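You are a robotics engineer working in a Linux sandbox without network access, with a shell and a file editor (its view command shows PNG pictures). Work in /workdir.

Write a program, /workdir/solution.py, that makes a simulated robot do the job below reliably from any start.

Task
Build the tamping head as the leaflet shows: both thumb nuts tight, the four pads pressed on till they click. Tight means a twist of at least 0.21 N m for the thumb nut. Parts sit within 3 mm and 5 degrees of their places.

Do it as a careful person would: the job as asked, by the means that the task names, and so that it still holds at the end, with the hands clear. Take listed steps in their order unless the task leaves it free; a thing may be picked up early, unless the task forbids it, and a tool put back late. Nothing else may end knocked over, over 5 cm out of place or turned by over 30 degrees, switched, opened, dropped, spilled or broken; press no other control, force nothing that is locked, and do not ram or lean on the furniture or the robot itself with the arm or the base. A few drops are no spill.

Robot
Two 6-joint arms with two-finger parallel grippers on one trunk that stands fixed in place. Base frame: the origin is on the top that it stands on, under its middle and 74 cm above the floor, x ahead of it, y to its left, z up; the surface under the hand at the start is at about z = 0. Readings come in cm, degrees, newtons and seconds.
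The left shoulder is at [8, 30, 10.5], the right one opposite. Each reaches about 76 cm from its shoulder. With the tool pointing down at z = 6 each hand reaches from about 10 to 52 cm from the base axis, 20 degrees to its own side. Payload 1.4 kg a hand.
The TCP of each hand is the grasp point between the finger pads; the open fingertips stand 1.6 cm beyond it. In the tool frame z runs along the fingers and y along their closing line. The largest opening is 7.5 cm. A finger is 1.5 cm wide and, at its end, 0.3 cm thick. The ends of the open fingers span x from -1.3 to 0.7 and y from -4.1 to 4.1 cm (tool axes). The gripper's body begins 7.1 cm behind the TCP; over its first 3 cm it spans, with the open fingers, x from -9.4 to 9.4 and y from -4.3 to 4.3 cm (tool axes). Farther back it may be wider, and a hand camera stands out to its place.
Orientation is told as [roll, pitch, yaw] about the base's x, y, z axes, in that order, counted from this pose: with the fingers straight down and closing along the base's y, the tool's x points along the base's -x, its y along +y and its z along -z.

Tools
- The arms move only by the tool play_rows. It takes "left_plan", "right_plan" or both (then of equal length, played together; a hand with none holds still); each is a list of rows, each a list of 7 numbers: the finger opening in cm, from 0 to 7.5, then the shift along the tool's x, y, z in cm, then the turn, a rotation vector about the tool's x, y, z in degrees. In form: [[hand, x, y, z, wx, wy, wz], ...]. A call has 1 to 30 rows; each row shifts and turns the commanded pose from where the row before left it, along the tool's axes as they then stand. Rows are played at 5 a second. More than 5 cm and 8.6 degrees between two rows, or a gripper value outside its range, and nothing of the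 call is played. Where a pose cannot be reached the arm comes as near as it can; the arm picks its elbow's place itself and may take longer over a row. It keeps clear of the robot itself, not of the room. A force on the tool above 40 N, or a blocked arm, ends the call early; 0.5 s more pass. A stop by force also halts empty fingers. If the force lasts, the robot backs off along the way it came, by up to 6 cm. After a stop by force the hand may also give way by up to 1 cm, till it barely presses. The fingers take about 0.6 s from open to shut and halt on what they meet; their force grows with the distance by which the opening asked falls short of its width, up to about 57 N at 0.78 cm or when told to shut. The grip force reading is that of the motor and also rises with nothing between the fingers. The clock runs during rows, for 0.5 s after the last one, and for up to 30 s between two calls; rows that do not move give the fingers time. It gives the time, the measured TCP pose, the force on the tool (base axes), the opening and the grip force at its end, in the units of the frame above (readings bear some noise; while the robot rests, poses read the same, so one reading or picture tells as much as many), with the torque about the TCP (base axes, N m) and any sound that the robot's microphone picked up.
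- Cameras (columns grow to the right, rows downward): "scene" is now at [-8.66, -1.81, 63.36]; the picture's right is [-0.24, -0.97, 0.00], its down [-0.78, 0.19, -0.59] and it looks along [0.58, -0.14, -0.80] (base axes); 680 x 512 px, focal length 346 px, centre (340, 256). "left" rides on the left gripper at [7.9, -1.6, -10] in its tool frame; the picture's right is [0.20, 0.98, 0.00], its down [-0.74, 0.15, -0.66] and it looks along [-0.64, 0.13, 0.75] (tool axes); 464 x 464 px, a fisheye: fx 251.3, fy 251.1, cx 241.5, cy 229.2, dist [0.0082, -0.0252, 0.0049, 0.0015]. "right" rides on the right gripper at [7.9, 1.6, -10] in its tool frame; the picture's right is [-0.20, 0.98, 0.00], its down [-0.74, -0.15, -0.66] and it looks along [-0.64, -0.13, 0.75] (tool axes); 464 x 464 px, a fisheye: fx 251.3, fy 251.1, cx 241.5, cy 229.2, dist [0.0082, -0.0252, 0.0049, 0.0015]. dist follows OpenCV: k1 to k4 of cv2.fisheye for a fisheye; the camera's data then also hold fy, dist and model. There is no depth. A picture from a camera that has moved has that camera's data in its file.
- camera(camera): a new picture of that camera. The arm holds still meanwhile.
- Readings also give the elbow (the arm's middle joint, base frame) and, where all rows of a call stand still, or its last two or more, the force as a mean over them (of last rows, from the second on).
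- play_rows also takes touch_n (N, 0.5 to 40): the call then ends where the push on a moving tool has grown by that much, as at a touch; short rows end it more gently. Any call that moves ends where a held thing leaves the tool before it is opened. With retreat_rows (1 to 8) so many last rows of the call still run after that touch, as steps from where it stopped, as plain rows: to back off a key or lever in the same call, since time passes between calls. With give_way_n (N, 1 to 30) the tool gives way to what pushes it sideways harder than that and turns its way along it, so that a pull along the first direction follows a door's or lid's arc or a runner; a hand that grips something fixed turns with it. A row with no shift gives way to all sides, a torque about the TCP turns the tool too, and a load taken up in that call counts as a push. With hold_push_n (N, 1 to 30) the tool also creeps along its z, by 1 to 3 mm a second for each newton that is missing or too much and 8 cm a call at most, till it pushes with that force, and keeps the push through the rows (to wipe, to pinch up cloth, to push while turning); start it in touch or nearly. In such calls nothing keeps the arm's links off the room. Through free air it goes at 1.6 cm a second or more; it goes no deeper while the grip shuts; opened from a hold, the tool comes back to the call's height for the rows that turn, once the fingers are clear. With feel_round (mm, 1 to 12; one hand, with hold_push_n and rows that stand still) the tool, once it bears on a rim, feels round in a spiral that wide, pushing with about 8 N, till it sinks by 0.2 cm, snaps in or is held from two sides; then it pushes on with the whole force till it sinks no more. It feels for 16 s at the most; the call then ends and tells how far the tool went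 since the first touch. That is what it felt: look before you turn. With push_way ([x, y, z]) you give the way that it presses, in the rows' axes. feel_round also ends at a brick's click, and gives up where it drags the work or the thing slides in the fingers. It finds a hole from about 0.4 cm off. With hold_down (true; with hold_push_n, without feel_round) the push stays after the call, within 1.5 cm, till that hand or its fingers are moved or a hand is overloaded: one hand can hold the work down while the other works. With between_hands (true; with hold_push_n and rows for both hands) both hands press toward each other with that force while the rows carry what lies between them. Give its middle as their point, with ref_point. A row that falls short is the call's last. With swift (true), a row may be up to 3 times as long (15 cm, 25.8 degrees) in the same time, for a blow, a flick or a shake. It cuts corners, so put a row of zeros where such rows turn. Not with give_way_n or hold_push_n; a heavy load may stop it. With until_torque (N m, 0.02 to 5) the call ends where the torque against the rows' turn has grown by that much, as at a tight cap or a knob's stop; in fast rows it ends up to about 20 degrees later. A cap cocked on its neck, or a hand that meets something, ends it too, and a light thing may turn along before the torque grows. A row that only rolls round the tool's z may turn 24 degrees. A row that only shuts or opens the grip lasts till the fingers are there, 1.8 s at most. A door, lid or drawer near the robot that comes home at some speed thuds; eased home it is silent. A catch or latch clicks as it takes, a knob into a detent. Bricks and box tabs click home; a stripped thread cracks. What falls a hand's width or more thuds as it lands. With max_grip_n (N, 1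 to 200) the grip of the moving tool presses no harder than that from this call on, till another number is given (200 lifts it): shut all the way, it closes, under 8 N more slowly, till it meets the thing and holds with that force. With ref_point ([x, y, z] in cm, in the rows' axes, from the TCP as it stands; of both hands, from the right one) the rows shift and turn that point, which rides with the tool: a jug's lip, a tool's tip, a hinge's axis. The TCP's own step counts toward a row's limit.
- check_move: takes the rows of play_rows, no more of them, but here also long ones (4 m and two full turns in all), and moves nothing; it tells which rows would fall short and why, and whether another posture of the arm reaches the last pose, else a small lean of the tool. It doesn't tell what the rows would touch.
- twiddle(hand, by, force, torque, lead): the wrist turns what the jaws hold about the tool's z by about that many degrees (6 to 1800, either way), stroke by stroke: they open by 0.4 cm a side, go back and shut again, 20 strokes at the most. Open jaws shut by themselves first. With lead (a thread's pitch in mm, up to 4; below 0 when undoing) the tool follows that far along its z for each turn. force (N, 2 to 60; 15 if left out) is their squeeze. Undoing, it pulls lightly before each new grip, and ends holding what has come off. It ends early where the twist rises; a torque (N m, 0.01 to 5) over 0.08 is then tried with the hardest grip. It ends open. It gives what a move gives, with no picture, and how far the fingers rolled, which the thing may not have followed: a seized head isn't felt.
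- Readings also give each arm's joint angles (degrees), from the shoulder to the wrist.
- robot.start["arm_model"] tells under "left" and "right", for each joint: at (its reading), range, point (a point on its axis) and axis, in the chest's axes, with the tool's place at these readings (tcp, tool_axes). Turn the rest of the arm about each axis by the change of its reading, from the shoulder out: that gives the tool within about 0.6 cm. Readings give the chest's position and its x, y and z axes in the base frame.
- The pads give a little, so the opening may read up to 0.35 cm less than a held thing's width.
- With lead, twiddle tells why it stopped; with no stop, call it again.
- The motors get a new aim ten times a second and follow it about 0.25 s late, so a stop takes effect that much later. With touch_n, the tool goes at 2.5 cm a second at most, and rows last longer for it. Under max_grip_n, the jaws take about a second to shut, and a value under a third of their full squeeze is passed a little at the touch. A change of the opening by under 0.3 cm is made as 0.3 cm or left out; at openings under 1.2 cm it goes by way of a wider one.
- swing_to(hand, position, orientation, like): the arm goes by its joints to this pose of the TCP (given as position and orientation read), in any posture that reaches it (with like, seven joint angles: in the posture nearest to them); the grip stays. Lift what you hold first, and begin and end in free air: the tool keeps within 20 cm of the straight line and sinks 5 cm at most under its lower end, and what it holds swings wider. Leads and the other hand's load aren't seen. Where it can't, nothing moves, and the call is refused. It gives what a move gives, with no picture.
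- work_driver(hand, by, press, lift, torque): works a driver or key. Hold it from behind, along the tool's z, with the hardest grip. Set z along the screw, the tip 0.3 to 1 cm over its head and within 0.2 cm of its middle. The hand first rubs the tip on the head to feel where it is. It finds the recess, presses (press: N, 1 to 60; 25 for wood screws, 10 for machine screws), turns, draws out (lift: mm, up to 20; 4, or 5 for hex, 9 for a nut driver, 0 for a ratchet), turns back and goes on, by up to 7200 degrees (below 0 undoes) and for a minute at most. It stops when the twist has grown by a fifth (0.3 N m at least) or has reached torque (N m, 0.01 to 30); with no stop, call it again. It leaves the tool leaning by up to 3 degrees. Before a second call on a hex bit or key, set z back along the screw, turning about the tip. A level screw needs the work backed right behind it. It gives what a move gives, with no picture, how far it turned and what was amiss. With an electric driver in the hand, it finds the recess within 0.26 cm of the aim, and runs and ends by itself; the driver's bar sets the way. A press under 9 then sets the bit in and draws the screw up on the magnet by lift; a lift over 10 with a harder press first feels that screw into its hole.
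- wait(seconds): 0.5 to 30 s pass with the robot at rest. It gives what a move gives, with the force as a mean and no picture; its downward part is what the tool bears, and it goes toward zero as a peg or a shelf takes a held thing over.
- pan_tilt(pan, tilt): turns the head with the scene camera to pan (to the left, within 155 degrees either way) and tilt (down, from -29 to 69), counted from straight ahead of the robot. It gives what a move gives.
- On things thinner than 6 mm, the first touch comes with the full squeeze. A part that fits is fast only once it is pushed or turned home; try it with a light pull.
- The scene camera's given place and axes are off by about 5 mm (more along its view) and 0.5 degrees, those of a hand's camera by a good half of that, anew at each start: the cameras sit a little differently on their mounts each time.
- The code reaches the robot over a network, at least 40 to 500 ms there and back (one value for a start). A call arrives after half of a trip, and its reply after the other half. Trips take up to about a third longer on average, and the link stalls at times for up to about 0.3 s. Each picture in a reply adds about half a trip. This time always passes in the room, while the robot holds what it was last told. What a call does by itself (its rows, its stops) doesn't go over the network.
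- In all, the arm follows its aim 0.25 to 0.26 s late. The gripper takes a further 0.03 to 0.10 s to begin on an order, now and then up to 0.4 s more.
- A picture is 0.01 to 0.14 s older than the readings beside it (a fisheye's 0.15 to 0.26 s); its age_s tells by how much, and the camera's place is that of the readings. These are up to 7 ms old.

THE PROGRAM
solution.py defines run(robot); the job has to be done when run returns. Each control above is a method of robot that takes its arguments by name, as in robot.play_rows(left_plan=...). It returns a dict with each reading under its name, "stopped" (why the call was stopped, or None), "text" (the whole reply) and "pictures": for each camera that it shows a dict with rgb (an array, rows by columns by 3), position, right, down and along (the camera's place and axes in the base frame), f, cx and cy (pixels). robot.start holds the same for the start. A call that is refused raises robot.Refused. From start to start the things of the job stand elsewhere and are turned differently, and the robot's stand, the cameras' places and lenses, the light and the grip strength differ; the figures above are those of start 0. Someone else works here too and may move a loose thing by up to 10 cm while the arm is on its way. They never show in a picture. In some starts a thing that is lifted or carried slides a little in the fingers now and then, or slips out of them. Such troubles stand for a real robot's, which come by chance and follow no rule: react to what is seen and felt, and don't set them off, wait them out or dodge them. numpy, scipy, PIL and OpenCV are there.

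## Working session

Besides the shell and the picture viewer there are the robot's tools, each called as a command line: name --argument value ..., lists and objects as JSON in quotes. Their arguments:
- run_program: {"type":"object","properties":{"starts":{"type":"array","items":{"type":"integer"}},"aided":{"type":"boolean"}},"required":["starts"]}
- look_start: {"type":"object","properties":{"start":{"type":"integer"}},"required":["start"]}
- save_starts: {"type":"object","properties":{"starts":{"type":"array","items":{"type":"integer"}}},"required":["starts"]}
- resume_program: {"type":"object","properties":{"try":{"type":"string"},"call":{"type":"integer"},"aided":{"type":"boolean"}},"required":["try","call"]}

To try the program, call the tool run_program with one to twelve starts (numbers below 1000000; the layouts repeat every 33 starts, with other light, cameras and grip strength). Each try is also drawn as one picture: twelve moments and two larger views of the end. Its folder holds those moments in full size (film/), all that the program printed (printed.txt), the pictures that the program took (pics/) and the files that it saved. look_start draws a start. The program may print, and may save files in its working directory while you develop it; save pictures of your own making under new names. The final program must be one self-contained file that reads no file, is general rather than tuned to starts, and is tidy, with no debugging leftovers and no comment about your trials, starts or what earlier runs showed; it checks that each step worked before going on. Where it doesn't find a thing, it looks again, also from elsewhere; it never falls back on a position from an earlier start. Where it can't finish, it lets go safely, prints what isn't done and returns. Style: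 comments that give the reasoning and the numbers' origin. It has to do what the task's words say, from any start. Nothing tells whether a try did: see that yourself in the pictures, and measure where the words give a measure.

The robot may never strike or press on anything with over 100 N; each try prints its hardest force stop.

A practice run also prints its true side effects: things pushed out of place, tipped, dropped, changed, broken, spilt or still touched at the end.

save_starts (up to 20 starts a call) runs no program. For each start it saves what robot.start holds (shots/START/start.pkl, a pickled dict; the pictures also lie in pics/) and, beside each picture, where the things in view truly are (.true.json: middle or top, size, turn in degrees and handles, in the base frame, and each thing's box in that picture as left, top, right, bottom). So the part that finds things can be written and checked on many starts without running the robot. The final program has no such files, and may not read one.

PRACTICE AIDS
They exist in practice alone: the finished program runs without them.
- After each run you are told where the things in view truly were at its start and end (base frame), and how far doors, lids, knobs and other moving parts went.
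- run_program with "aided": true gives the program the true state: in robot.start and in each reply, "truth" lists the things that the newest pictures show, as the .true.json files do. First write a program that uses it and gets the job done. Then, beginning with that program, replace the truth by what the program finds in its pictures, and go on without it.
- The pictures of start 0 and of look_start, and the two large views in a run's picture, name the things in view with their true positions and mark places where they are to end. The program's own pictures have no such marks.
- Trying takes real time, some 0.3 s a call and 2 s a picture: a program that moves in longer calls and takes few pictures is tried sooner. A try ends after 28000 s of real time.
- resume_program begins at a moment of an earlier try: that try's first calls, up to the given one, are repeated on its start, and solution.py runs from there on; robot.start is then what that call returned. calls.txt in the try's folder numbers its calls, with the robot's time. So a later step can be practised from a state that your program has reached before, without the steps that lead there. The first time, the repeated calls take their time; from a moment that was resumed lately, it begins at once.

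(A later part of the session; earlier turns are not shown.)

run_program --starts '[37,39,43,44,45,49,51,52,54,56,58,59]' --aided true

```text
start 37: the program ran to its end; ended at 1755 s after 775 calls; force stops 0; side effects: none; picture: runs/039_start37/film.png
truly, at the start (base frame, cm): air manifold middle [37.6, 15.2, 5.0], turned -138.0 degrees; cylinder barrel middle [41.1, 55.3, 2.5], turned -10.0 degrees; piston rod middle [48.3, 7.4, 3.8], turned 149.0 degrees; cylinder barrel middle [38.3, 48.5, 2.5], turned 60.0 degrees; piston rod middle [49.8, 39.1, 3.8], turned 121.0 degrees; cylinder barrel middle [49.1, 32.3, 2.5], turned -31.0 degrees; piston rod middle [64.3, 25.9, 3.8], turned 41.0 degrees; cylinder barrel middle [23.0, 27.2, 2.5], turned -149.0 degrees; piston rod middle [19.4, 34.8, 3.8], turned -163.0 degrees; guide plate middle [30.9, 22.6, 0.6], turned -133.0 degrees; tamping pad middle [15.3, -16.4, 1.3], turned -75.0 degrees; tamping pad middle [14.5, 18.6, 1.3], turned -82.0 degrees; tamping pad middle [25.8, -13.2, 1.3], turned 47.0 degrees; tamping pad middle [21.7, -1.5, 1.3], turned 59.0 degrees; thumb nut middle [38.5, 2.8, 0.9], turned 107.0 degrees; thumb nut middle [30.6, -5.0, 0.9], turned 134.0 degrees
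truly, at the end (base frame, cm): air manifold middle [37.6, 15.2, 5.0], turned -138.0 degrees; cylinder barrel middle [44.3, 21.2, 4.9], turned -19.0 degrees; cylinder barrel middle [35.4, 13.2, 4.9], turned 2.0 degrees; cylinder barrel middle [30.9, 9.2, 4.9], turned -19.0 degrees; cylinder barrel middle [39.9, 17.2, 4.9], turned -149.0 degrees; guide plate middle [37.6, 15.2, 8.0], turned -138.0 degrees; tamping pad middle [39.8, 17.2, 10.9], turned 16.0 degrees; tamping pad middle [30.8, 9.2, 10.9], turned -60.0 degrees; tamping pad middle [44.3, 21.2, 10.9], turned 108.0 degrees; tamping pad middle [35.3, 13.2, 10.9], turned 91.0 degrees; thumb nut middle [47.8, 24.3, 9.4], turned 64.0 degrees; thumb nut middle [27.4, 6.0, 9.5], turned 117.0 degrees
ok last ['pad0', 'end'] troubles 0 real 2445

start 39: the program ran to its end; ended at 1568 s after 706 calls; force stops 0; side effects: none; picture: runs/039_start39/film.png
truly, at the start (base frame, cm): air manifold middle [37.0, -1.2, 5.0], turned -93.0 degrees; cylinder barrel middle [26.3, 12.1, 2.5], turned 167.0 degrees; piston rod middle [28.7, 31.3, 3.8], turned -120.0 degrees; cylinder barrel middle [20.2, 2.9, 2.5], turned -135.0 degrees; piston rod middle [34.8, 26.6, 3.8], turned -94.0 degrees; cylinder barrel middle [20.6, 15.9, 2.5], turned 61.0 degrees; piston rod middle [45.6, -1.6, 3.8], turned -36.0 degrees; cylinder barrel middle [10.2, 15.2, 2.5], turned -163.0 degrees; piston rod middle [44.8, 42.2, 3.8], turned 56.0 degrees; guide plate middle [13.2, -7.9, 0.6], turned -93.0 degrees; tamping pad middle [46.9, -34.8, 1.3], turned 53.0 degrees; tamping pad middle [25.8, -13.6, 1.3], turned 148.0 degrees; tamping pad middle [24.0, -24.3, 1.3], turned -174.0 degrees; tamping pad middle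 [57.1, -20.6, 1.3], turned 134.0 degrees; thumb nut middle [45.7, 7.4, 0.9], turned -21.0 degrees; thumb nut middle [46.6, -20.8, 0.9], turned -3.0 degrees
truly, at the end (base frame, cm): air manifold middle [37.0, -1.2, 5.0], turned -93.0 degrees; cylinder barrel middle [36.4, -10.1, 4.9], turned 176.0 degrees; piston rod middle [36.4, -10.2, 6.8], turned 177.0 degrees; cylinder barrel middle [37.1, 1.8, 4.9], turned -158.0 degrees; piston rod middle [36.7, -4.2, 6.8], turned -137.0 degrees; cylinder barrel middle [37.4, 7.8, 4.9], turned 43.0 degrees; piston rod middle [37.1, 1.8, 6.8], turned -20.0 degrees; cylinder barrel middle [36.8, -4.2, 4.9], turned 164.0 degrees; guide plate middle [36.9, -1.2, 8.0], turned -93.0 degrees; tamping pad middle [36.4, -10.2, 10.9], turned 120.0 degrees; tamping pad middle [37.4, 7.8, 10.9], turned 176.0 degrees; tamping pad middle [37.1, 1.8, 10.9], turned -167.0 degrees; tamping pad middle [36.7, -4.2, 10.9], turned -169.0 degrees; thumb nut middle [37.8, 12.5, 9.4], turned -26.0 degrees; thumb nut middle [36.2, -14.9, 9.5], turned 9.0 degrees
ok last ['pad0', 'end'] troubles 2 real 1929

start 43: the program ran to its end; ended at 1662 s after 768 calls; force stops 0; side effects: none; picture: runs/039_start43/film.png
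truly, at the start (base frame, cm): air manifold middle [30.8, -0.5, 5.0], turned -89.0 degrees; cylinder barrel middle [15.9, -0.8, 2.5], turned -9.0 degrees; piston rod middle [42.0, 12.7, 3.8], turned -140.0 degrees; cylinder barrel middle [49.2, 31.0, 2.5], turned 81.0 degrees; piston rod middle [44.2, 7.1, 3.8], turned -93.0 degrees; cylinder barrel middle [9.8, -6.0, 2.5], turned 116.0 degrees; piston rod middle [51.5, -2.3, 3.8], turned 136.0 degrees; cylinder barrel middle [28.8, 34.2, 2.5], turned -18.0 degrees; piston rod middle [12.4, 17.5, 3.8], turned 146.0 degrees; guide plate middle [23.0, -2.0, 0.6], turned -90.0 degrees; tamping pad middle [36.6, -27.7, 1.3], turned -163.0 degrees; tamping pad middle [21.1, -24.1, 1.3], turned -98.0 degrees; tamping pad middle [43.6, -1.2, 1.3], turned 164.0 degrees; tamping pad middle [39.1, -21.0, 1.3], turned 179.0 degrees; thumb nut middle [48.4, -40.1, 0.9], turned -47.0 degrees; thumb nut middle [28.6, -31.8, 0.9], turned 17.0 degrees
truly, at the end (base frame, cm): air manifold middle [30.8, -0.5, 5.0], turned -89.0 degrees; cylinder barrel middle [30.9, -3.5, 4.9], turned -38.0 degrees; piston rod middle [30.6, 8.5, 6.8], turned -150.0 degrees; cylinder barrel middle [30.6, 8.5, 4.9], turned 31.0 degrees; piston rod middle [30.7, 2.5, 6.8], turned -112.0 degrees; cylinder barrel middle [30.9, -9.5, 4.9], turned 147.0 degrees; cylinder barrel middle [30.7, 2.5, 4.9], turned -86.0 degrees; guide plate middle [30.8, -0.4, 8.0], turned -89.0 degrees; tamping pad middle [30.6, 8.5, 10.9], turned -111.0 degrees; tamping pad middle [30.7, 2.5, 10.9], turned -16.0 degrees; tamping pad middle [30.9, -9.5, 10.9], turned 165.0 degrees; tamping pad middle [30.9, -3.5, 10.9], turned -140.0 degrees; thumb nut middle [31.0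, -14.2, 9.4], turned -52.0 degrees; thumb nut middle [30.5, 13.2, 9.5], turned 103.0 degrees
ok last ['pad0', 'end'] troubles 2 real 2029

start 44: the program ran to its end; ended at 1491 s after 685 calls; force stops 0; side effects: none; picture: runs/039_start44/film.png
truly, at the start (base frame, cm): air manifold middle [33.5, 11.3, 5.0], turned -90.0 degrees; cylinder barrel middle [33.3, 38.2, 2.5], turned 138.0 degrees; piston rod middle [27.4, 43.5, 3.8], turned 32.0 degrees; cylinder barrel middle [22.5, 13.2, 2.5], turned -8.0 degrees; piston rod middle [42.5, 20.2, 3.8], turned 91.0 degrees; cylinder barrel middle [46.5, 53.9, 2.5], turned -105.0 degrees; piston rod middle [26.8, 31.2, 3.8], turned 95.0 degrees; cylinder barrel middle [43.3, 10.9, 2.5], turned 177.0 degrees; piston rod middle [23.0, 23.7, 3.8], turned -82.0 degrees; guide plate middle [14.3, 0.3, 0.6], turned -92.0 degrees; tamping pad middle [34.4, -12.6, 1.3], turned -132.0 degrees; tamping pad middle [42.0, -2.4, 1.3], turned -23.0 degrees; tamping pad middle [31.3, -23.7, 1.3], turned -133.0 degrees; tamping pad middle [35.5, -33.3, 1.3], turned -39.0 degrees; thumb nut middle [21.2, 1.4, 0.9], turned 53.0 degrees; thumb nut middle [47.4, 5.5, 0.9], turned -33.0 degrees
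truly, at the end (base frame, cm): air manifold middle [33.5, 11.3, 5.0], turned -90.0 degrees; cylinder barrel middle [33.4, 8.3, 4.9], turned 48.0 degrees; cylinder barrel middle [33.5, 2.3, 4.9], turned -27.0 degrees; cylinder barrel middle [33.4, 20.3, 4.9], turned 156.0 degrees; piston rod middle [33.4, 14.3, 6.8], turned 76.0 degrees; cylinder barrel middle [33.4, 14.3, 4.9], turned 177.0 degrees; guide plate middle [33.5, 11.3, 8.0], turned -90.0 degrees; tamping pad middle [33.5, 2.2, 10.9], turned -101.0 degrees; tamping pad middle [33.4, 20.3, 10.9], turned -103.0 degrees; tamping pad middle [33.5, 8.3, 10.9], turned -93.0 degrees; tamping pad middle [33.5, 14.3, 10.9], turned 32.0 degrees; thumb nut middle [33.4, 25.0, 9.5], turned 110.0 degrees; thumb nut middle [33.5, -2.4, 9.4], turned -87.0 degrees
ok last ['pad0', 'end'] troubles 0 real 1971

start 45: the program ran to its end; ended at 1793 s after 708 calls; force stops 0; side effects: none; picture: runs/039_start45/film.png
truly, at the start (base frame, cm): air manifold middle [32.3, 4.9, 5.0], turned -97.0 degrees; cylinder barrel middle [13.1, 9.4, 2.5], turned 90.0 degrees; piston rod middle [42.7, 20.2, 3.8], turned -175.0 degrees; cylinder barrel middle [22.8, 33.7, 2.5], turned 9.0 degrees; piston rod middle [46.8, 37.2, 3.8], turned 95.0 degrees; cylinder barrel middle [34.7, 34.3, 2.5], turned -100.0 degrees; piston rod middle [31.3, 55.7, 3.8], turned 66.0 degrees; cylinder barrel middle [21.8, 45.9, 2.5], turned 65.0 degrees; guide plate middle [19.8, 1.3, 0.6], turned -88.0 degrees; tamping pad middle [42.9, -15.7, 1.3], turned -125.0 degrees; tamping pad middle [25.6, -19.6, 1.3], turned 123.0 degrees; tamping pad middle [44.1, 12.8, 1.3], turned 54.0 degrees; tamping pad middle [43.9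, 0.6, 1.3], turned -124.0 degrees; thumb nut middle [50.6, 12.9, 0.9], turned 59.0 degrees; thumb nut middle [11.6, -14.8, 0.9], turned 107.0 degrees; piston holder middle [41.0, 37.0, 0.8], turned -90.0 degrees
truly, at the end (base frame, cm): air manifold middle [32.3, 4.9, 5.0], turned -97.0 degrees; cylinder barrel middle [31.9, 1.9, 4.9], turned 64.0 degrees; cylinder barrel middle [31.2, -4.1, 4.9], turned -66.0 degrees; piston rod middle [32.7, 7.8, 6.8], turned 48.0 degrees; cylinder barrel middle [33.4, 13.8, 4.9], turned -174.0 degrees; cylinder barrel middle [32.6, 7.9, 4.9], turned -41.0 degrees; guide plate middle [32.3, 4.8, 8.0], turned -97.0 degrees; tamping pad middle [31.2, -4.1, 10.9], turned -112.0 degrees; tamping pad middle [32.7, 7.8, 10.9], turned 136.0 degrees; tamping pad middle [33.4, 13.8, 10.9], turned 58.0 degrees; tamping pad middle [31.9, 1.9, 10.9], turned -121.0 degrees; thumb nut middle [30.6, -8.7, 9.4], turned -24.0 degrees; thumb nut middle [34.0, 18.5, 9.5], turned 148.0 degrees
ok last ['pad0', 'end'] troubles 2 real 2155

start 49: the program ran to its end; ended at 1785 s after 721 calls; force stops 0; side effects: none; picture: runs/039_start49/film.png
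truly, at the start (base frame, cm): air manifold middle [28.2, 6.3, 5.0], turned -92.0 degrees; cylinder barrel middle [44.6, 17.1, 2.5], turned 176.0 degrees; piston rod middle [5.2, 5.9, 3.8], turned -168.0 degrees; cylinder barrel middle [23.1, 33.3, 2.5], turned -173.0 degrees; piston rod middle [41.6, 34.2, 3.8], turned 11.0 degrees; cylinder barrel middle [10.2, 0.4, 2.5], turned -63.0 degrees; piston rod middle [38.0, -2.6, 3.8], turned 52.0 degrees; cylinder barrel middle [27.5, 46.4, 2.5], turned -178.0 degrees; piston rod middle [42.6, 6.0, 3.8], turned -155.0 degrees; guide plate middle [18.5, -2.3, 0.6], turned -87.0 degrees; tamping pad middle [8.4, -15.4, 1.3], turned -52.0 degrees; tamping pad middle [36.5, -11.7, 1.3], turned -80.0 degrees; tamping pad middle [44.3, -1.5, 1.3], turned -134.0 degrees; tamping pad middle [33.9, -26.0, 1.3], turned 79.0 degrees; thumb nut middle [30.1, -15.9, 0.9], turned 12.0 degrees; thumb nut middle [48.7, -36.3, 0.9], turned -104.0 degrees
truly, at the end (base frame, cm): air manifold middle [28.2, 6.3, 5.0], turned -92.0 degrees; cylinder barrel middle [28.3, 9.3, 4.9], turned 154.0 degrees; cylinder barrel middle [27.9, -2.6, 4.9], turned 65.0 degrees; cylinder barrel middle [28.5, 15.4, 4.9], turned -105.0 degrees; cylinder barrel middle [28.1, 3.4, 4.9], turned 80.0 degrees; piston rod middle [28.3, 9.4, 6.8], turned -157.0 degrees; guide plate middle [28.2, 6.3, 8.0], turned -92.0 degrees; tamping pad middle [27.9, -2.6, 10.9], turned -24.0 degrees; tamping pad middle [28.5, 15.4, 10.9], turned -41.0 degrees; tamping pad middle [28.3, 9.4, 10.9], turned -147.0 degrees; tamping pad middle [28.1, 3.4, 10.9], turned 137.0 degrees; thumb nut middle [28.7, 20.0, 9.4], turned 6.0 degrees
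ok last ['pad0', 'end'] troubles 0 real 2229

start 51: the program ran to its end; ended at 2050 s after 907 calls; force stops 0; side effects: none; picture: runs/039_start51/film.png
truly, at the start (base frame, cm): air manifold middle [43.0, 8.5, 5.0], turned -104.0 degrees; cylinder barrel middle [26.3, 47.5, 2.5], turned 176.0 degrees; piston rod middle [22.1, 29.7, 3.8], turned 96.0 degrees; cylinder barrel middle [24.0, 1.3, 2.5], turned 82.0 degrees; piston rod middle [30.7, 32.9, 3.8], turned 26.0 degrees; cylinder barrel middle [31.1, 7.2, 2.5], turned 73.0 degrees; piston rod middle [29.5, 25.3, 3.8], turned 21.0 degrees; cylinder barrel middle [41.1, 51.7, 2.5], turned 62.0 degrees; piston rod middle [47.3, 32.5, 3.8], turned 25.0 degrees; guide plate middle [15.7, 15.8, 0.6], turned 0.0 degrees; tamping pad middle [35.8, -27.1, 1.3], turned 19.0 degrees; tamping pad middle [11.6, 5.9, 1.3], turned 78.0 degrees; tamping pad middle [46.7, -13.6, 1.3], turned 76.0 degrees; tamping pad middle [29.4, -8.3, 1.3], turned -175.0 degrees; thumb nut middle [27.1, -15.8, 0.9], turned 150.0 degrees; thumb nut middle [54.4, -22.9, 0.9], turned -84.0 degrees
truly, at the end (base frame, cm): air manifold middle [43.0, 8.5, 5.0], turned -104.0 degrees; cylinder barrel middle [45.1, 17.3, 4.9], turned 63.0 degrees; piston rod middle [40.8, -0.2, 6.8], turned 104.0 degrees; cylinder barrel middle [40.9, -0.2, 4.9], turned 46.0 degrees; piston rod middle [42.2, 5.6, 6.8], turned -17.0 degrees; cylinder barrel middle [42.2, 5.6, 4.9], turned 59.0 degrees; piston rod middle [43.6, 11.4, 6.8], turned 6.0 degrees; cylinder barrel middle [43.6, 11.4, 4.9], turned -41.0 degrees; guide plate middle [42.9, 8.6, 8.0], turned -104.0 degrees; tamping pad middle [43.6, 11.4, 10.9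], turned 85.0 degrees; tamping pad middle [45.0, 17.3, 10.9], turned 94.0 degrees; tamping pad middle [40.8, -0.2, 10.9], turned 102.0 degrees; tamping pad middle [42.2, 5.6, 10.9], turned -148.0 degrees; thumb nut middle [39.8, -4.8, 9.5], turned 123.0 degrees; thumb nut middle [46.2, 21.8, 9.4], turned -71.0 degrees
ok last ['pad0', 'end'] troubles 2 real 2448

start 52: the program ran to its end; ended at 1747 s after 767 calls; force stops 0; side effects: none; picture: runs/039_start52/film.png
truly, at the start (base frame, cm): air manifold middle [38.9, -9.0, 5.0], turned 123.0 degrees; cylinder barrel middle [22.0, 17.3, 2.5], turned 5.0 degrees; piston rod middle [55.6, 9.2, 3.8], turned 110.0 degrees; cylinder barrel middle [12.7, -11.1, 2.5], turned 116.0 degrees; piston rod middle [15.9, 22.7, 3.8], turned 122.0 degrees; cylinder barrel middle [19.0, 8.4, 2.5], turned 118.0 degrees; piston rod middle [28.2, 36.3, 3.8], turned -92.0 degrees; cylinder barrel middle [29.7, 28.0, 2.5], turned -133.0 degrees; piston rod middle [54.0, 26.7, 3.8], turned -103.0 degrees; guide plate middle [23.0, -12.0, 0.6], turned -90.0 degrees; tamping pad middle [41.4, -32.2, 1.3], turned 134.0 degrees; tamping pad middle [20.0, -43.9, 1.3], turned 53.0 degrees; tamping pad middle [31.7, -35.4, 1.3], turned -160.0 degrees; tamping pad middle [16.2, -22.2, 1.3], turned 122.0 degrees; thumb nut middle [36.9, -42.5, 0.9], turned 59.0 degrees; thumb nut middle [48.6, -30.0, 0.9], turned -99.0 degrees
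truly, at the end (base frame, cm): air manifold middle [38.9, -9.0, 5.0], turned 123.0 degrees; cylinder barrel middle [37.2, -6.5, 4.9], turned -32.0 degrees; piston rod middle [43.8, -16.4, 6.8], turned 93.0 degrees; cylinder barrel middle [43.8, -16.5, 4.9], turned 10.0 degrees; piston rod middle [37.2, -6.5, 6.8], turned 85.0 degrees; cylinder barrel middle [40.5, -11.5, 4.9], turned 32.0 degrees; piston rod middle [33.9, -1.5, 6.8], turned -148.0 degrees; cylinder barrel middle [33.9, -1.5, 4.9], turned 178.0 degrees; piston rod middle [40.5, -11.5, 6.8], turned -147.0 degrees; guide plate middle [38.9, -8.9, 8.0], turned -57.0 degrees; tamping pad middle [43.8, -16.4, 10.9], turned 117.0 degrees; tamping pad middle [33.9, -1.5, 10.9], turned -134.0 degrees; tamping pad middle [37.2, -6.5, 10.9], turned -128.0 degrees; tamping pad middle [40.5, -11.5, 10.9], turned -105.0 degrees; thumb nut middle [46.4, -20.4, 9.4], turned 47.0 degrees; thumb nut middle [31.3, 2.5, 9.5], turned -51.0 degrees
ok last ['pad0', 'end'] troubles 1 real 2191

start 54: the program ran to its end; ended at 1729 s after 737 calls; force stops 0; side effects: none; picture: runs/039_start54/film.png
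truly, at the start (base frame, cm): air manifold middle [33.0, 8.3, 5.0], turned -91.0 degrees; cylinder barrel middle [49.0, 21.8, 2.5], turned 106.0 degrees; piston rod middle [47.5, 40.8, 3.8], turned 80.0 degrees; cylinder barrel middle [10.6, 5.5, 2.5], turned 15.0 degrees; piston rod middle [35.4, 52.7, 3.8], turned 130.0 degrees; cylinder barrel middle [21.4, 26.8, 2.5], turned 84.0 degrees; piston rod middle [40.3, -1.6, 3.8], turned 3.0 degrees; cylinder barrel middle [42.4, 20.9, 2.5], turned -4.0 degrees; piston rod middle [11.0, 17.4, 3.8], turned 173.0 degrees; guide plate middle [24.3, 5.2, 0.6], turned 92.0 degrees; tamping pad middle [14.6, -4.6, 1.3], turned -38.0 degrees; tamping pad middle [56.9, -21.0, 1.3], turned 124.0 degrees; tamping pad middle [41.2, 11.4, 1.3], turned -136.0 degrees; tamping pad middle [46.7, -8.5, 1.3], turned -85.0 degrees; thumb nut middle [36.4, -28.5, 0.9], turned 27.0 degrees; thumb nut middle [25.9, -19.2, 0.9], turned 141.0 degrees
truly, at the end (base frame, cm): air manifold middle [33.0, 8.3, 5.0], turned -91.0 degrees; cylinder barrel middle [33.1, 17.3, 4.9], turned 55.0 degrees; cylinder barrel middle [32.9, 5.3, 4.9], turned -15.0 degrees; cylinder barrel middle [32.8, -0.7, 4.9], turned 53.0 degrees; cylinder barrel middle [33.0, 11.3, 4.9], turned -34.0 degrees; guide plate middle [32.9, 8.3, 8.0], turned 89.0 degrees; tamping pad middle [32.9, 11.3, 10.9], turned 1.0 degrees; tamping pad middle [32.8, -0.7, 10.9], turned 153.0 degrees; tamping pad middle [33.0, 17.3, 10.9], turned -156.0 degrees; tamping pad middle [32.9, 5.3, 10.9], turned -56.0 degrees; thumb nut middle [33.2, 22.0, 9.4], turned 122.0 degrees; thumb nut middle [32.8, -5.4, 9.5], turned 144.0 degrees
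ok last ['pad0', 'end'] troubles 1 real 2227

start 56: the program ran to its end; ended at 1665 s after 738 calls; force stops 0; side effects: none; picture: runs/039_start56/film.png
truly, at the start (base frame, cm): air manifold middle [31.1, 6.6, 5.0], turned -136.0 degrees; cylinder barrel middle [46.8, 32.8, 2.5], turned 16.0 degrees; piston rod middle [47.2, 0.8, 3.8], turned 99.0 degrees; cylinder barrel middle [64.3, 38.1, 2.5], turned 179.0 degrees; piston rod middle [45.5, 8.2, 3.8], turned 40.0 degrees; cylinder barrel middle [56.9, 32.6, 2.5], turned 114.0 degrees; piston rod middle [65.3, 19.4, 3.8], turned -89.0 degrees; cylinder barrel middle [24.8, 28.0, 2.5], turned -168.0 degrees; piston rod middle [42.7, -2.6, 3.8], turned -25.0 degrees; guide plate middle [24.9, 14.6, 0.6], turned 43.0 degrees; tamping pad middle [-0.6, -17.5, 1.3], turned -170.0 degrees; tamping pad middle [9.1, 12.9, 1.3], turned 141.0 degrees; tamping pad middle [26.6, -10.7, 1.3], turned -37.0 degrees; tamping pad middle [32.6, -5.4, 1.3], turned 7.0 degrees; thumb nut middle [12.5, -8.1, 0.9], turned 115.0 degrees; thumb nut middle [19.4, -13.6, 0.9], turned 163.0 degrees
truly, at the end (base frame, cm): air manifold middle [31.1, 6.6, 5.0], turned -136.0 degrees; cylinder barrel middle [28.9, 4.5, 4.9], turned -31.0 degrees; cylinder barrel middle [24.7, 0.3, 4.9], turned 44.0 degrees; cylinder barrel middle [37.5, 12.9, 4.9], turned 126.0 degrees; cylinder barrel middle [33.2, 8.7, 4.9], turned -153.0 degrees; guide plate middle [31.1, 6.6, 8.0], turned 44.0 degrees; tamping pad middle [37.5, 12.9, 10.9], turned 45.0 degrees; tamping pad middle [28.9, 4.5, 10.9], turned 155.0 degrees; tamping pad middle [33.2, 8.7, 10.9], turned -23.0 degrees; tamping pad middle [24.7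, 0.3, 10.9], turned 21.0 degrees; thumb nut middle [40.9, 16.2, 9.4], turned 124.0 degrees; thumb nut middle [21.3, -3.0, 9.5], turned 155.0 degrees
ok last ['pad0', 'end'] troubles 2 real 2098

start 58: the program ran to its end; ended at 1966 s after 824 calls; force stops 0; side effects: none; picture: runs/039_start58/film.png
truly, at the start (base frame, cm): air manifold middle [29.8, 3.9, 5.0], turned -137.0 degrees; cylinder barrel middle [43.3, 26.1, 2.5], turned -157.0 degrees; piston rod middle [51.5, 13.8, 3.8], turned 102.0 degrees; cylinder barrel middle [59.9, 11.2, 2.5], turned 2.0 degrees; piston rod middle [43.0, 35.1, 3.8], turned 77.0 degrees; cylinder barrel middle [45.6, 42.9, 2.5], turned 152.0 degrees; piston rod middle [56.3, 44.0, 3.8], turned 119.0 degrees; cylinder barrel middle [64.2, 42.4, 2.5], turned -113.0 degrees; piston rod middle [51.5, 36.3, 3.8], turned 140.0 degrees; guide plate middle [21.9, 17.7, 0.6], turned -135.0 degrees; tamping pad middle [10.9, 18.5, 1.3], turned 155.0 degrees; tamping pad middle [15.8, -15.3, 1.3], turned -155.0 degrees; tamping pad middle [14.7, 0.7, 1.3], turned 109.0 degrees; tamping pad middle [-0.5, 10.5, 1.3], turned -167.0 degrees; thumb nut middle [38.1, 0.5, 0.9], turned -125.0 degrees; thumb nut middle [3.1, -9.9, 0.9], turned 34.0 degrees
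truly, at the end (base frame, cm): air manifold middle [29.8, 3.9, 5.0], turned -137.0 degrees; cylinder barrel middle [27.6, 1.9, 4.9], turned 155.0 degrees; cylinder barrel middle [36.4, 10.1, 4.9], turned 49.0 degrees; cylinder barrel middle [32.0, 6.0, 4.9], turned 144.0 degrees; cylinder barrel middle [23.2, -2.2, 4.9], turned 69.0 degrees; guide plate middle [29.8, 4.0, 8.0], turned -137.0 degrees; tamping pad middle [27.6, 1.9, 10.9], turned -121.0 degrees; tamping pad middle [32.0, 6.0, 10.9], turned -132.0 degrees; tamping pad middle [36.4, 10.1, 10.9], turned -177.0 degrees; tamping pad middle [23.2, -2.1, 10.9], turned -174.0 degrees; thumb nut middle [19.8, -5.4, 9.5], turned -113.0 degrees; thumb nut middle [39.8, 13.3, 9.4], turned 74.0 degrees
ok last ['pad0', 'end'] troubles 1 real 2409

start 59: the program ran to its end; ended at 1967 s after 841 calls; force stops 0; side effects: none; picture: runs/039_start59/film.png
truly, at the start (base frame, cm): air manifold middle [39.6, -16.9, 5.0], turned -106.0 degrees; cylinder barrel middle [17.0, -8.2, 2.5], turned 94.0 degrees; piston rod middle [7.7, -5.3, 3.8], turned -142.0 degrees; cylinder barrel middle [6.6, 9.2, 2.5], turned -42.0 degrees; piston rod middle [27.4, 12.8, 3.8], turned -135.0 degrees; cylinder barrel middle [43.4, 3.3, 2.5], turned -30.0 degrees; piston rod middle [29.1, -8.0, 3.8], turned 175.0 degrees; cylinder barrel middle [33.5, 13.0, 2.5], turned 122.0 degrees; piston rod middle [46.9, 30.2, 3.8], turned -138.0 degrees; guide plate middle [23.4, -7.0, 0.6], turned -92.0 degrees; tamping pad middle [12.1, -15.3, 1.3], turned -56.0 degrees; tamping pad middle [44.1, -38.2, 1.3], turned -31.0 degrees; tamping pad middle [58.6, -38.3, 1.3], turned -39.0 degrees; tamping pad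 middle [36.0, -49.1, 1.3], turned -179.0 degrees; thumb nut middle [16.0, -25.7, 0.9], turned 3.0 degrees; thumb nut middle [25.0, -46.6, 0.9], turned -148.0 degrees
truly, at the end (base frame, cm): air manifold middle [39.6, -16.9, 5.0], turned -106.0 degrees; cylinder barrel middle [40.3, -14.0, 4.9], turned 59.0 degrees; piston rod middle [40.3, -14.0, 6.8], turned -178.0 degrees; cylinder barrel middle [37.1, -25.6, 4.9], turned -96.0 degrees; piston rod middle [38.7, -19.8, 6.8], turned 172.0 degrees; cylinder barrel middle [41.9, -8.3, 4.9], turned -56.0 degrees; cylinder barrel middle [38.7, -19.8, 4.9], turned 158.0 degrees; piston rod middle [41.9, -8.3, 6.8], turned 176.0 degrees; guide plate middle [39.5, -17.0, 8.0], turned -106.0 degrees; tamping pad middle [38.7, -19.8, 10.9], turned -42.0 degrees; tamping pad middle [40.3, -14.0, 10.9], turned -7.0 degrees; tamping pad middle [41.9, -8.3, 10.9], turned 15.0 degrees; tamping pad middle [37.1, -25.6, 10.9], turned -145.0 degrees; thumb nut middle [43.2, -3.7, 9.4], turned -116.0 degrees; thumb nut middle [35.9, -30.1, 9.4], turned -127.0 degrees
ok last ['pad0', 'end'] troubles 1 real 2589
```

```bash
cd /workdir; for d in runs/039_*; do echo == $d; grep "TROUBLE\|twist\|moved" $d/log.txt | cut -c1-175; done
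```

```text
== runs/039_start37
    twist 19.0 [0.24 0.21 0.08 0.11 0.15 0.23 0.23 0.27 0.41 0.3  0.34 0.36 0.37 0.35 0.31 0.46] -17.8 50.9
    twist 3.5 [0.37 0.4  0.38 0.39] -1.2 51.0
    twist 17.9 [0.41 0.38 0.27 0.37 0.33 0.34 0.3  0.3  0.24 0.14 0.1  0.08 0.22 0.28 0.4  0.47] -16.6 51.0
    twist 3.3 [0.41 0.38 0.39 0.31] -1.9 50.7
    twist 3.1 [0.43 0.36 0.43 0.42] -0.9 50.2
== runs/039_start39
moved barrel [26.1  12.14  0.17] [25.4   3.53  0.1 ]
TROUBLE a barrel has been moved 83 ~~~~~~~~~~^^^^^^^^^^^^^^^^^
Trying again, as a barrel has been moved.
TROUBLE a piston rod has slipped out of the hand 205 ~~~~~~~~~~~~~~~^^^^^
    twist 3.9 [0.37 0.38 0.33 0.42] -1.9 51.8
    twist 9.0 [0.32 0.32 0.35 0.36 0.31 0.38 0.31 0.35 0.33 0.39 0.38] -7.0 52.2
    twist 3.4 [0.32 0.39 0.47 0.41] -1.1 51.5
== runs/039_start43
moved barrel [48.33 30.17  0.  ] [46.36 23.66 -0.01]
TROUBLE a barrel has been moved 75 ~~~~~~~~~~^^^^^^^^^^^^^^^^^
Trying again, as a barrel has been moved.
TROUBLE the manifold is not where it was 331 nter(arm, self.bring(arm, seat), misses)
    twist 3.1 [0.42 0.43 0.38 0.42] -0.9 60.2
    twist 3.3 [0.37 0.41 0.41 0.41] -1.3 60.1
    twist 2.2 [0.52 0.5  0.45] -0.1 60.0
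== runs/039_start44
    twist 4.0 [0.36 0.35 0.35 0.42] -2.1 52.0
    twist 19.8 [0.21 0.27 0.25 0.15 0.25 0.25 0.28 0.28 0.25 0.25 0.27 0.3  0.25 0.29 0.27 0.29] -18.1 52.1
    twist 4.6 [0.29 0.4  0.37 0.36 0.38] -3.0 52.1
    twist 2.7 [0.44 0.44 0.41 0.4 ] -0.5 51.9
== runs/039_start45
moved barrel [21.69 45.86  0.25] [24.38 52.25  0.08]
TROUBLE a barrel has been moved 103 ~~~~~~~~~~^^^^^^^^^^^^^^^^^
Trying again, as a barrel has been moved.
TROUBLE a piston rod has slipped out of the hand 251 ~~~~~~~~~~~~~~~^^^^^
    twist 15.1 [0.27 0.29 0.25 0.25 0.25 0.11 0.24 0.27 0.32 0.36 0.33 0.33 0.43] -12.9 49.8
    twist 4.0 [0.35 0.34 0.37 0.4 ] -1.4 53.3
    twist 3.6 [0.39 0.35 0.39 0.37] -1.4 53.0
== runs/039_start49
    twist 6.7 [0.27 0.27 0.34 0.37 0.4  0.33 0.42] -4.7 59.4
    twist 9.4 [0.33 0.29 0.33 0.33 0.36 0.37 0.35 0.32 0.37 0.39 0.36 0.39] -7.7 59.1
    twist 7.0 [0.27 0.28 0.23 0.32 0.44 0.38 0.4 ] -4.6 59.2
== runs/039_start51
TROUBLE the manifold is not where it was 280 nter(arm, self.bring(arm, seat), misses)
TROUBLE the manifold is not where it was 346 nter(arm, self.bring(arm, seat), misses)
    twist 3.7 [0.4  0.37 0.35 0.41] -2.1 50.4
    twist 10.7 [0.29 0.32 0.29 0.34 0.34 0.34 0.35 0.36 0.35 0.37 0.35 0.34 0.4 ] -8.8 51.0
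    twist 2.2 [0.56 0.54 0.5 ] -0.3 50.6
== runs/039_start52
TROUBLE a piston rod has slipped out of the hand 162 ~~~~~~~~~~~~~~~^^^^^
    twist 9.5 [0.17 0.23 0.27 0.33 0.34 0.38 0.31 0.37 0.43] -7.4 54.2
    twist 3.5 [0.42 0.36 0.38 0.41] -1.3 53.7
    twist 8.8 [0.24 0.18 0.22 0.28 0.37 0.42 0.36 0.41] -6.6 54.0
== runs/039_start54
moved guide plate [24.44  4.72  0.  ] [20.48 -3.06 -0.03]
TROUBLE a guide plate has been moved 271 ~~~~~~~~~~^^^^^^^^^^^^^^^^^
Trying again, as a guide plate has been moved.
    twist 14.7 [0.26 0.26 0.23 0.19 0.13 0.2  0.24 0.34 0.25 0.39 0.39 0.42] -12.5 50.2
    twist 3.7 [0.33 0.41 0.38 0.38] -1.5 53.9
    twist 14.7 [0.32 0.36 0.34 0.35 0.35 0.36 0.25 0.25 0.11 0.18 0.28 0.31 0.39 0.4  0.44] -12.1 53.5
== runs/039_start56
moved thumb nut [ 19.44 -13.35  -0.02] [ 13.35 -16.71  -0.02]
TROUBLE a thumb nut has been moved 310 ~~~~~~~~~~^^^^^^^^^^^^^^^^^
Trying again, as a thumb nut has been moved.
    twist 14.2 [0.17 0.24 0.16 0.24 0.28 0.34 0.36 0.34 0.36 0.37 0.36 0.3  0.37 0.42] -11.5 60.5
    twist 4.7 [0.33 0.33 0.39 0.36 0.38] -3.0 60.0
    twist 14.2 [0.34 0.3  0.35 0.34 0.28 0.25 0.2  0.2  0.23 0.26 0.39 0.34 0.41 0.45] -11.4 55.9
TROUBLE the left arm was stopped on its way 706 ~~~~~~~~~~~^^^^^^^^^^^^^^^^^^
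== runs/039_start58
    twist 3.5 [0.39 0.35 0.41 0.38] -1.3 55.6
    twist 3.6 [0.39 0.36 0.39 0.31] -1.4 55.4
    twist 9.5 [0.33 0.31 0.33 0.21 0.28 0.28 0.36 0.37 0.4  0.41] -7.0 53.3
TROUBLE the way to a place is barred 756 ^^^^^^^^^^^^^^^^^^^^^^^^^^^^^^^^^^^^^^^^
  #758 swing_to REFUSED it found no way there; nothing moved
== runs/039_start59
    twist 4.0 [0.35 0.4  0.32 0.44] -2.8 51.9
    twist 10.0 [0.28 0.3  0.2  0.16 0.28 0.33 0.34 0.42 0.4 ] -7.9 52.3
    twist 2.2 [0.57 0.56 0.52] -0.6 52.2
TROUBLE a pad does not go home 720 ~~~~~~~~~^^^^^^^^^^^^^
```

View /workdir/runs/039_start51/film.png

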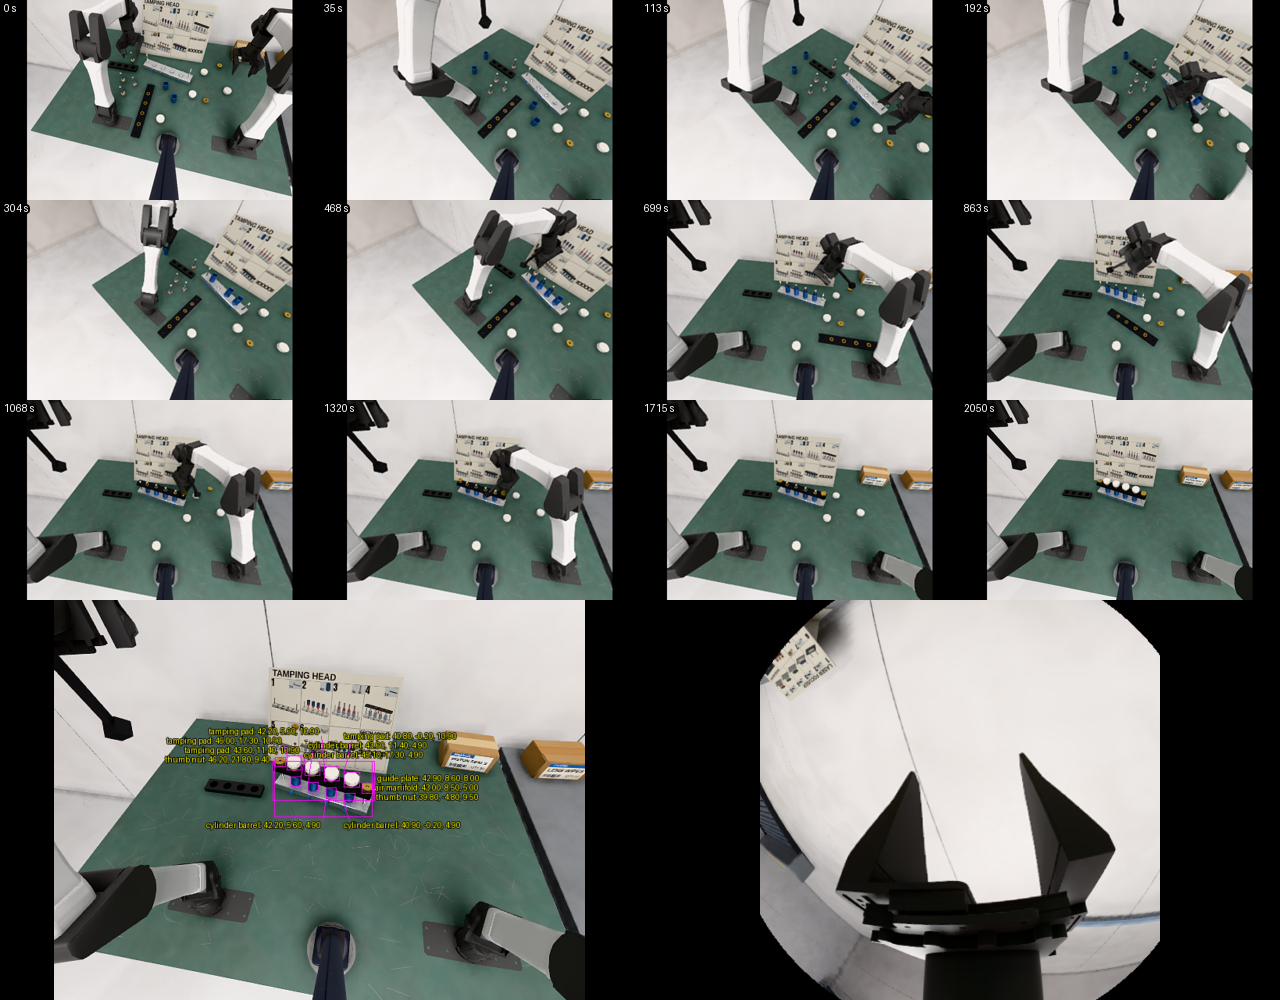

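```bash
cd /workdir && for p in "43 331" "51 280" "51 346" "56 706" "58 756" "59 720"; do set -- $p; echo "== $p"; grep -B$([ $1 = 59 ] && echo 42 || echo 9) -A6 "TROUBLE.* $2 " runs/039_start$1/log.txt | grep -v "^Trying\|^MARK trou" | cut -c1-210; done
```

```text
== 43 331
  sink [ 0.09  0.01  0.1  -0.28 -0.67 -0.06]
  inspect True [ 0.01  0.01  0.01  0.76  0.03 -0.02] 1.00 191
MARK ate0 call 312
plan thumb nut 4.1 right [ 27.83 -32.33] 0 -13.8
  picked [ 0.13  0.02  0.13 -0.48  0.35 -0.3 ] 2.79 323
  held [ 0.07 -0.03  0.07 -0.08  0.2   0.06] 1.00 37
  held [-0.01 -0.01 -0.   -0.08  0.2   0.  ] 1.00 38
  work None 0.48 103
find manifold [-0.33  0.62 -0.43  1.04  0.1   0.1 ] 0.9852320675105485
TROUBLE the manifold is not where it was 331 nter(arm, self.bring(arm, seat), misses)
  held [ 0.07  0.02 -0.09 -0.14  0.24  0.02] 0.95 36
  down [-0.02  0.07  0.34  0.12  0.05  0.1 ] -0.03911561429549382
  down [-0.03  0.09  0.12  0.18 -0.03  0.2 ] 0.5281762312198364
calibrated left True 7 [-0.05  0.39 -0.1  -1.65 -0.63  1.09] [30.78 -0.53 -0.   -0.    0.   91.2 ]
== 51 280
  sink [ 0.08 -0.07  0.05 -0.16 -0.28  0.12]
  inspect True [ 0.01 -0.03 -0.01  0.41  0.08  0.  ] 0.88 23
MARK rod0 call 259
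plan guide plate 3.6 left [15.67 15.33] 30 0.0
  picked [-0.05  0.03 -0.03 -0.27 -0.14  0.33] 4.35 271
  held [-0.06  0.02 -0.    0.17  0.55 -0.25] 0.73 211
  held [ 0.03  0.01 -0.01  0.18  0.05  0.05] 0.87 252
  work None 0.00 0
find manifold [-0.52 -0.22 -0.51 -0.06  0.47 -1.24] 0.9039039039039038
TROUBLE the manifold is not where it was 280 nter(arm, self.bring(arm, seat), misses)
  held [ 0.01  0.   -0.    0.24  0.02  0.  ] 0.92 265
  down [ 0.14 -0.18  0.29 -0.24  0.   -0.16] -0.30610342597204837
  down [ 0.28 -0.11  0.32 -0.79 -0.82 -0.1 ] 0.48951031734905864
calibrated left True 7 [ 0.01  0.37 -0.14 -0.06  1.7   2.55] [43.04  8.51 -0.    0.    0.   76.96]
== 51 346
  down [ 0.28 -0.11  0.32 -0.79 -0.82 -0.1 ] 0.48951031734905864
calibrated left True 7 [ 0.01  0.37 -0.14 -0.06  1.7   2.55] [43.04  8.51 -0.    0.    0.   76.96]
calibrated right True 6 [ 0.05  0.28 -0.17  0.62  1.67 -0.21] [43.12  8.49 -0.    0.   -0.   75.8 ]
plan guide plate 6.1 right [ 17.89 -20.28] 30 0.0
  picked [-0.02 -0.07 -0.07  0.   -0.36 -0.29] 4.38 337
  held [-0.03  0.03  0.03 -0.48  0.4   0.28] 0.90 259
  held [ 0.   -0.    0.   -0.21  0.29  0.04] 0.80 232
  work None 0.00 0
find manifold [-0.45 -0.23 -0.52 -0.06  0.44 -1.25] 0.9104477611940298
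TROUBLE the manifold is not where it was 346 nter(arm, self.bring(arm, seat), misses)
  held [-0.   -0.    0.01 -0.09  0.11  0.  ] 0.75 216
  down [-0.12 -0.12  0.33  0.04  0.05 -0.06] -0.08608607230199156
  down [-0.26 -0.1   0.08 -0.33  0.57 -0.05] 0.5205178837419004
  down [-0.26 -0.11  0.07 -0.31  0.58 -0.06] 0.8179160673842165
== 56 706
  held [ 0.    0.01 -0.01  0.   -0.07  0.  ] 0.80 45
  work [-0.03 -0.06  0.01 -0.07 -0.08 -0.  ] 0.92 135
  dip [0. 0.] [-0.1   0.05] z -0.92 press -0.09 [-0.39  0.96  0.05] 691
  press 6 [ 0.08  0.01 -0.1  -0.32  1.13 -0.07] [0.6, 0.0, 8.1]
  #693 heard snap
  press 12 [ 0.01  0.04 -0.32 -0.39  1.33  0.02] [0.9, 1.3, 15.3]
  inspect True [-0.01  0.02 -0.   -0.01  0.08 -0.  ] 0.93 52
MARK pad1 call 697
plan pad 1.3 left [ -0.17 -17.  ] 20 9.0
TROUBLE the left arm was stopped on its way 706 ~~~~~~~~~~~^^^^^^^^^^^^^^^^^^
plan pad 2.0 right [ -0.84 -17.53] 30 9.0
  picked [-0.14  0.63  0.03  1.15 -0.23 -1.04] 3.36 722
  held [-0.01 -0.    0.06 -0.09  0.28  0.  ] 0.63 31
  held [ 0.01 -0.01 -0.27 -0.07  0.49 -0.  ] 0.93 56
== 58 756
  work [-0.03 -0.03 -0.04  0.08  0.08  0.01] 0.77 194
  dip [-0.06 -0.15] [-0.12 -0.36] z 0.17 press 1.39 [-0.96  0.33 -0.21] 736
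  dip [0.06 0.15] [0.   0.09] z -0.52 press 0.41 [0.94 0.81 0.22] 740
  press 6 [-0.06  0.06  0.31  1.1   0.94  0.08] [-1.0, 0.7, 6.5]
  #742 heard snap
  press 12 [-0.1   0.01  0.13  1.11  1.13 -0.05] [0.0, 0.7, 15.0]
  inspect True [0.1  0.11 0.07 0.69 0.56 0.  ] 0.84 47
MARK pad2 call 746
plan pad 1.5 right [11.13 18.58] 30 9.0
TROUBLE the way to a place is barred 756 ^^^^^^^^^^^^^^^^^^^^^^^^^^^^^^^^^^^^^^^^
  #758 swing_to REFUSED it found no way there; nothing moved
plan pad 1.9 left [15.08  0.  ] 30 9.0
  picked [-0.13  0.21  0.09 -0.33  0.05 -0.48] 3.42 771
  held [ 0.    0.   -0.01  0.17  0.14 -0.  ] 0.62 31
== 59 720
  work [-0.02  0.11 -0.02  0.19  0.08  0.18] 0.80 293
  dip [0. 0.] [0.12 0.14] z -0.59 press 0.53 [ 0.15  0.29 -0.05] 664
  press 6 [ 0.05 -0.04  0.19  0.2   0.44 -0.01] [0.8, 0.0, 8.2]
  press 12 [0.11 0.1  0.08 0.31 0.53 0.07] [-2.0, -1.4, 14.0]
  press 18 [ 0.07 -0.03 -0.05  0.3   0.43 -0.04] [-0.2, -1.1, 20.2]
  press 24 [-0.08 -0.03 -0.25  0.44  0.71 -0.2 ] [-0.5, 0.3, 27.3]
  press 28 [-0.04  0.09 -0.59  0.57  0.99 -0.06] [0.4, 0.8, 30.2]
  press 32 [-0.04  0.08 -0.65  0.68  1.07 -0.12] [-2.1, -0.6, 34.2]
  held [ 0.01 -0.   -0.05 -0.09 -0.17  0.  ] 0.67 26
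  work [-0.04  0.1  -0.03  0.2   0.07  0.05] 0.84 316
  held [ 0.01 -0.01 -0.01 -0.08 -0.14  0.  ] 0.64 25
  work [-0.09 -0.02 -0.02  0.11  0.07 -0.15] 0.83 303
  dip [-0.06 -0.15] [-0.01 -0.17] z 0.05 press 1.50 [ 0.09 -0.35 -0.44] 679
  dip [0.06 0.15] [0.01 0.22] z -0.64 press 0.38 [0.5  0.5  0.12] 683
  press 6 [ 0.   -0.14  0.16  0.49  0.4  -0.05] [0.1, 0.6, 7.9]
  press 12 [ 0.05 -0.01 -0.03  0.6   0.48  0.04] [0.7, -0.1, 17.3]
  press 18 [ 0.06 -0.08 -0.09  0.7   0.47  0.1 ] [0.4, 0.4, 22.2]
  press 24 [ 0.05 -0.1  -0.22  0.71  0.57 -0.06] [-2.6, -0.2, 25.3]
  press 28 [-0.04  0.02 -0.63  1.    1.23  0.02] [0.0, 0.3, 29.4]
  press 32 [-0.04 -0.01 -0.74  1.11  1.31  0.06] [-2.4, 0.1, 33.5]
  held [ 0.01 -0.   -0.02 -0.08 -0.12  0.  ] 0.64 25
  work [-0.1   0.03 -0.02  0.17  0.07 -0.11] 0.84 318
  held [ 0.01 -0.01  0.   -0.06 -0.14  0.01] 0.64 25
  work [-0.05  0.01 -0.03  0.16  0.07 -0.1 ] 0.83 310
  dip [-0.18  0.06] [0.05 0.14] z -0.63 press 0.52 [0.38 0.42 0.09] 699
  press 6 [0.07 0.01 0.17 0.32 0.48 0.21] [1.7, 0.2, 7.4]
  press 12 [ 0.1  -0.01  0.    0.52  0.45  0.11] [0.3, 0.9, 14.2]
  press 18 [ 0.08 -0.06 -0.08  0.62  0.44  0.07] [-0.6, 1.3, 19.9]
  press 24 [ 0.05 -0.   -0.26  0.74  0.62 -0.03] [-0.8, 0.2, 25.3]
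  press 28 [ 0.02  0.13 -0.64  1.01  1.19  0.18] [-1.4, -0.1, 29.1]
  press 32 [ 0.01  0.03 -0.75  1.03  1.28  0.05] [-1.3, -0.8, 32.9]
  held [ 0.02 -0.03 -0.25  0.16  0.61  0.04] 0.65 26
  work [ 0.06  0.13 -0.02  0.23 -0.11  0.12] 0.86 395
  held [ 0.04 -0.01 -0.05  0.1   0.55  0.  ] 0.66 23
  work [ 0.06  0.09 -0.02  0.2  -0.14  0.08] 0.89 404
  dip [ 0.18 -0.06] [ 0.15 -0.06] z -0.95 press 0.70 [-0.92  1.4  -0.03] 713
  press 6 [ 0.14 -0.12 -0.16 -1.11  1.43 -0.14] [2.2, 0.0, 9.2]
  press 12 [ 0.19 -0.21 -0.31 -1.21  1.45 -0.24] [-1.0, 1.1, 14.6]
  press 18 [ 0.22 -0.23 -0.39 -1.31  1.46 -0.34] [1.8, 1.2, 21.6]
  press 24 [ 0.1  -0.26 -0.59 -1.58  1.69 -0.19] [-0.5, 1.4, 26.0]
  press 28 [ 0.13 -0.28 -0.95 -1.83  2.03 -0.27] [1.0, 2.2, 29.6]
  press 32 [ 0.13 -0.31 -1.03 -1.92  2.04 -0.28] [0.0, 1.1, 35.4]
TROUBLE a pad does not go home 720 ~~~~~~~~~^^^^^^^^^^^^^
  held [ 0.02 -0.   -0.04  0.03  0.2   0.  ] 0.57 20
  down [ 0.03  0.    0.44  0.09 -0.09 -0.15] 0.011416390774211083
  down [-0.01  0.01 -0.16  0.03  0.22 -0.16] -0.012766988957448877
  down [ 0.    0.01 -0.19  0.03  0.22 -0.06] 0.45740956422726453
```

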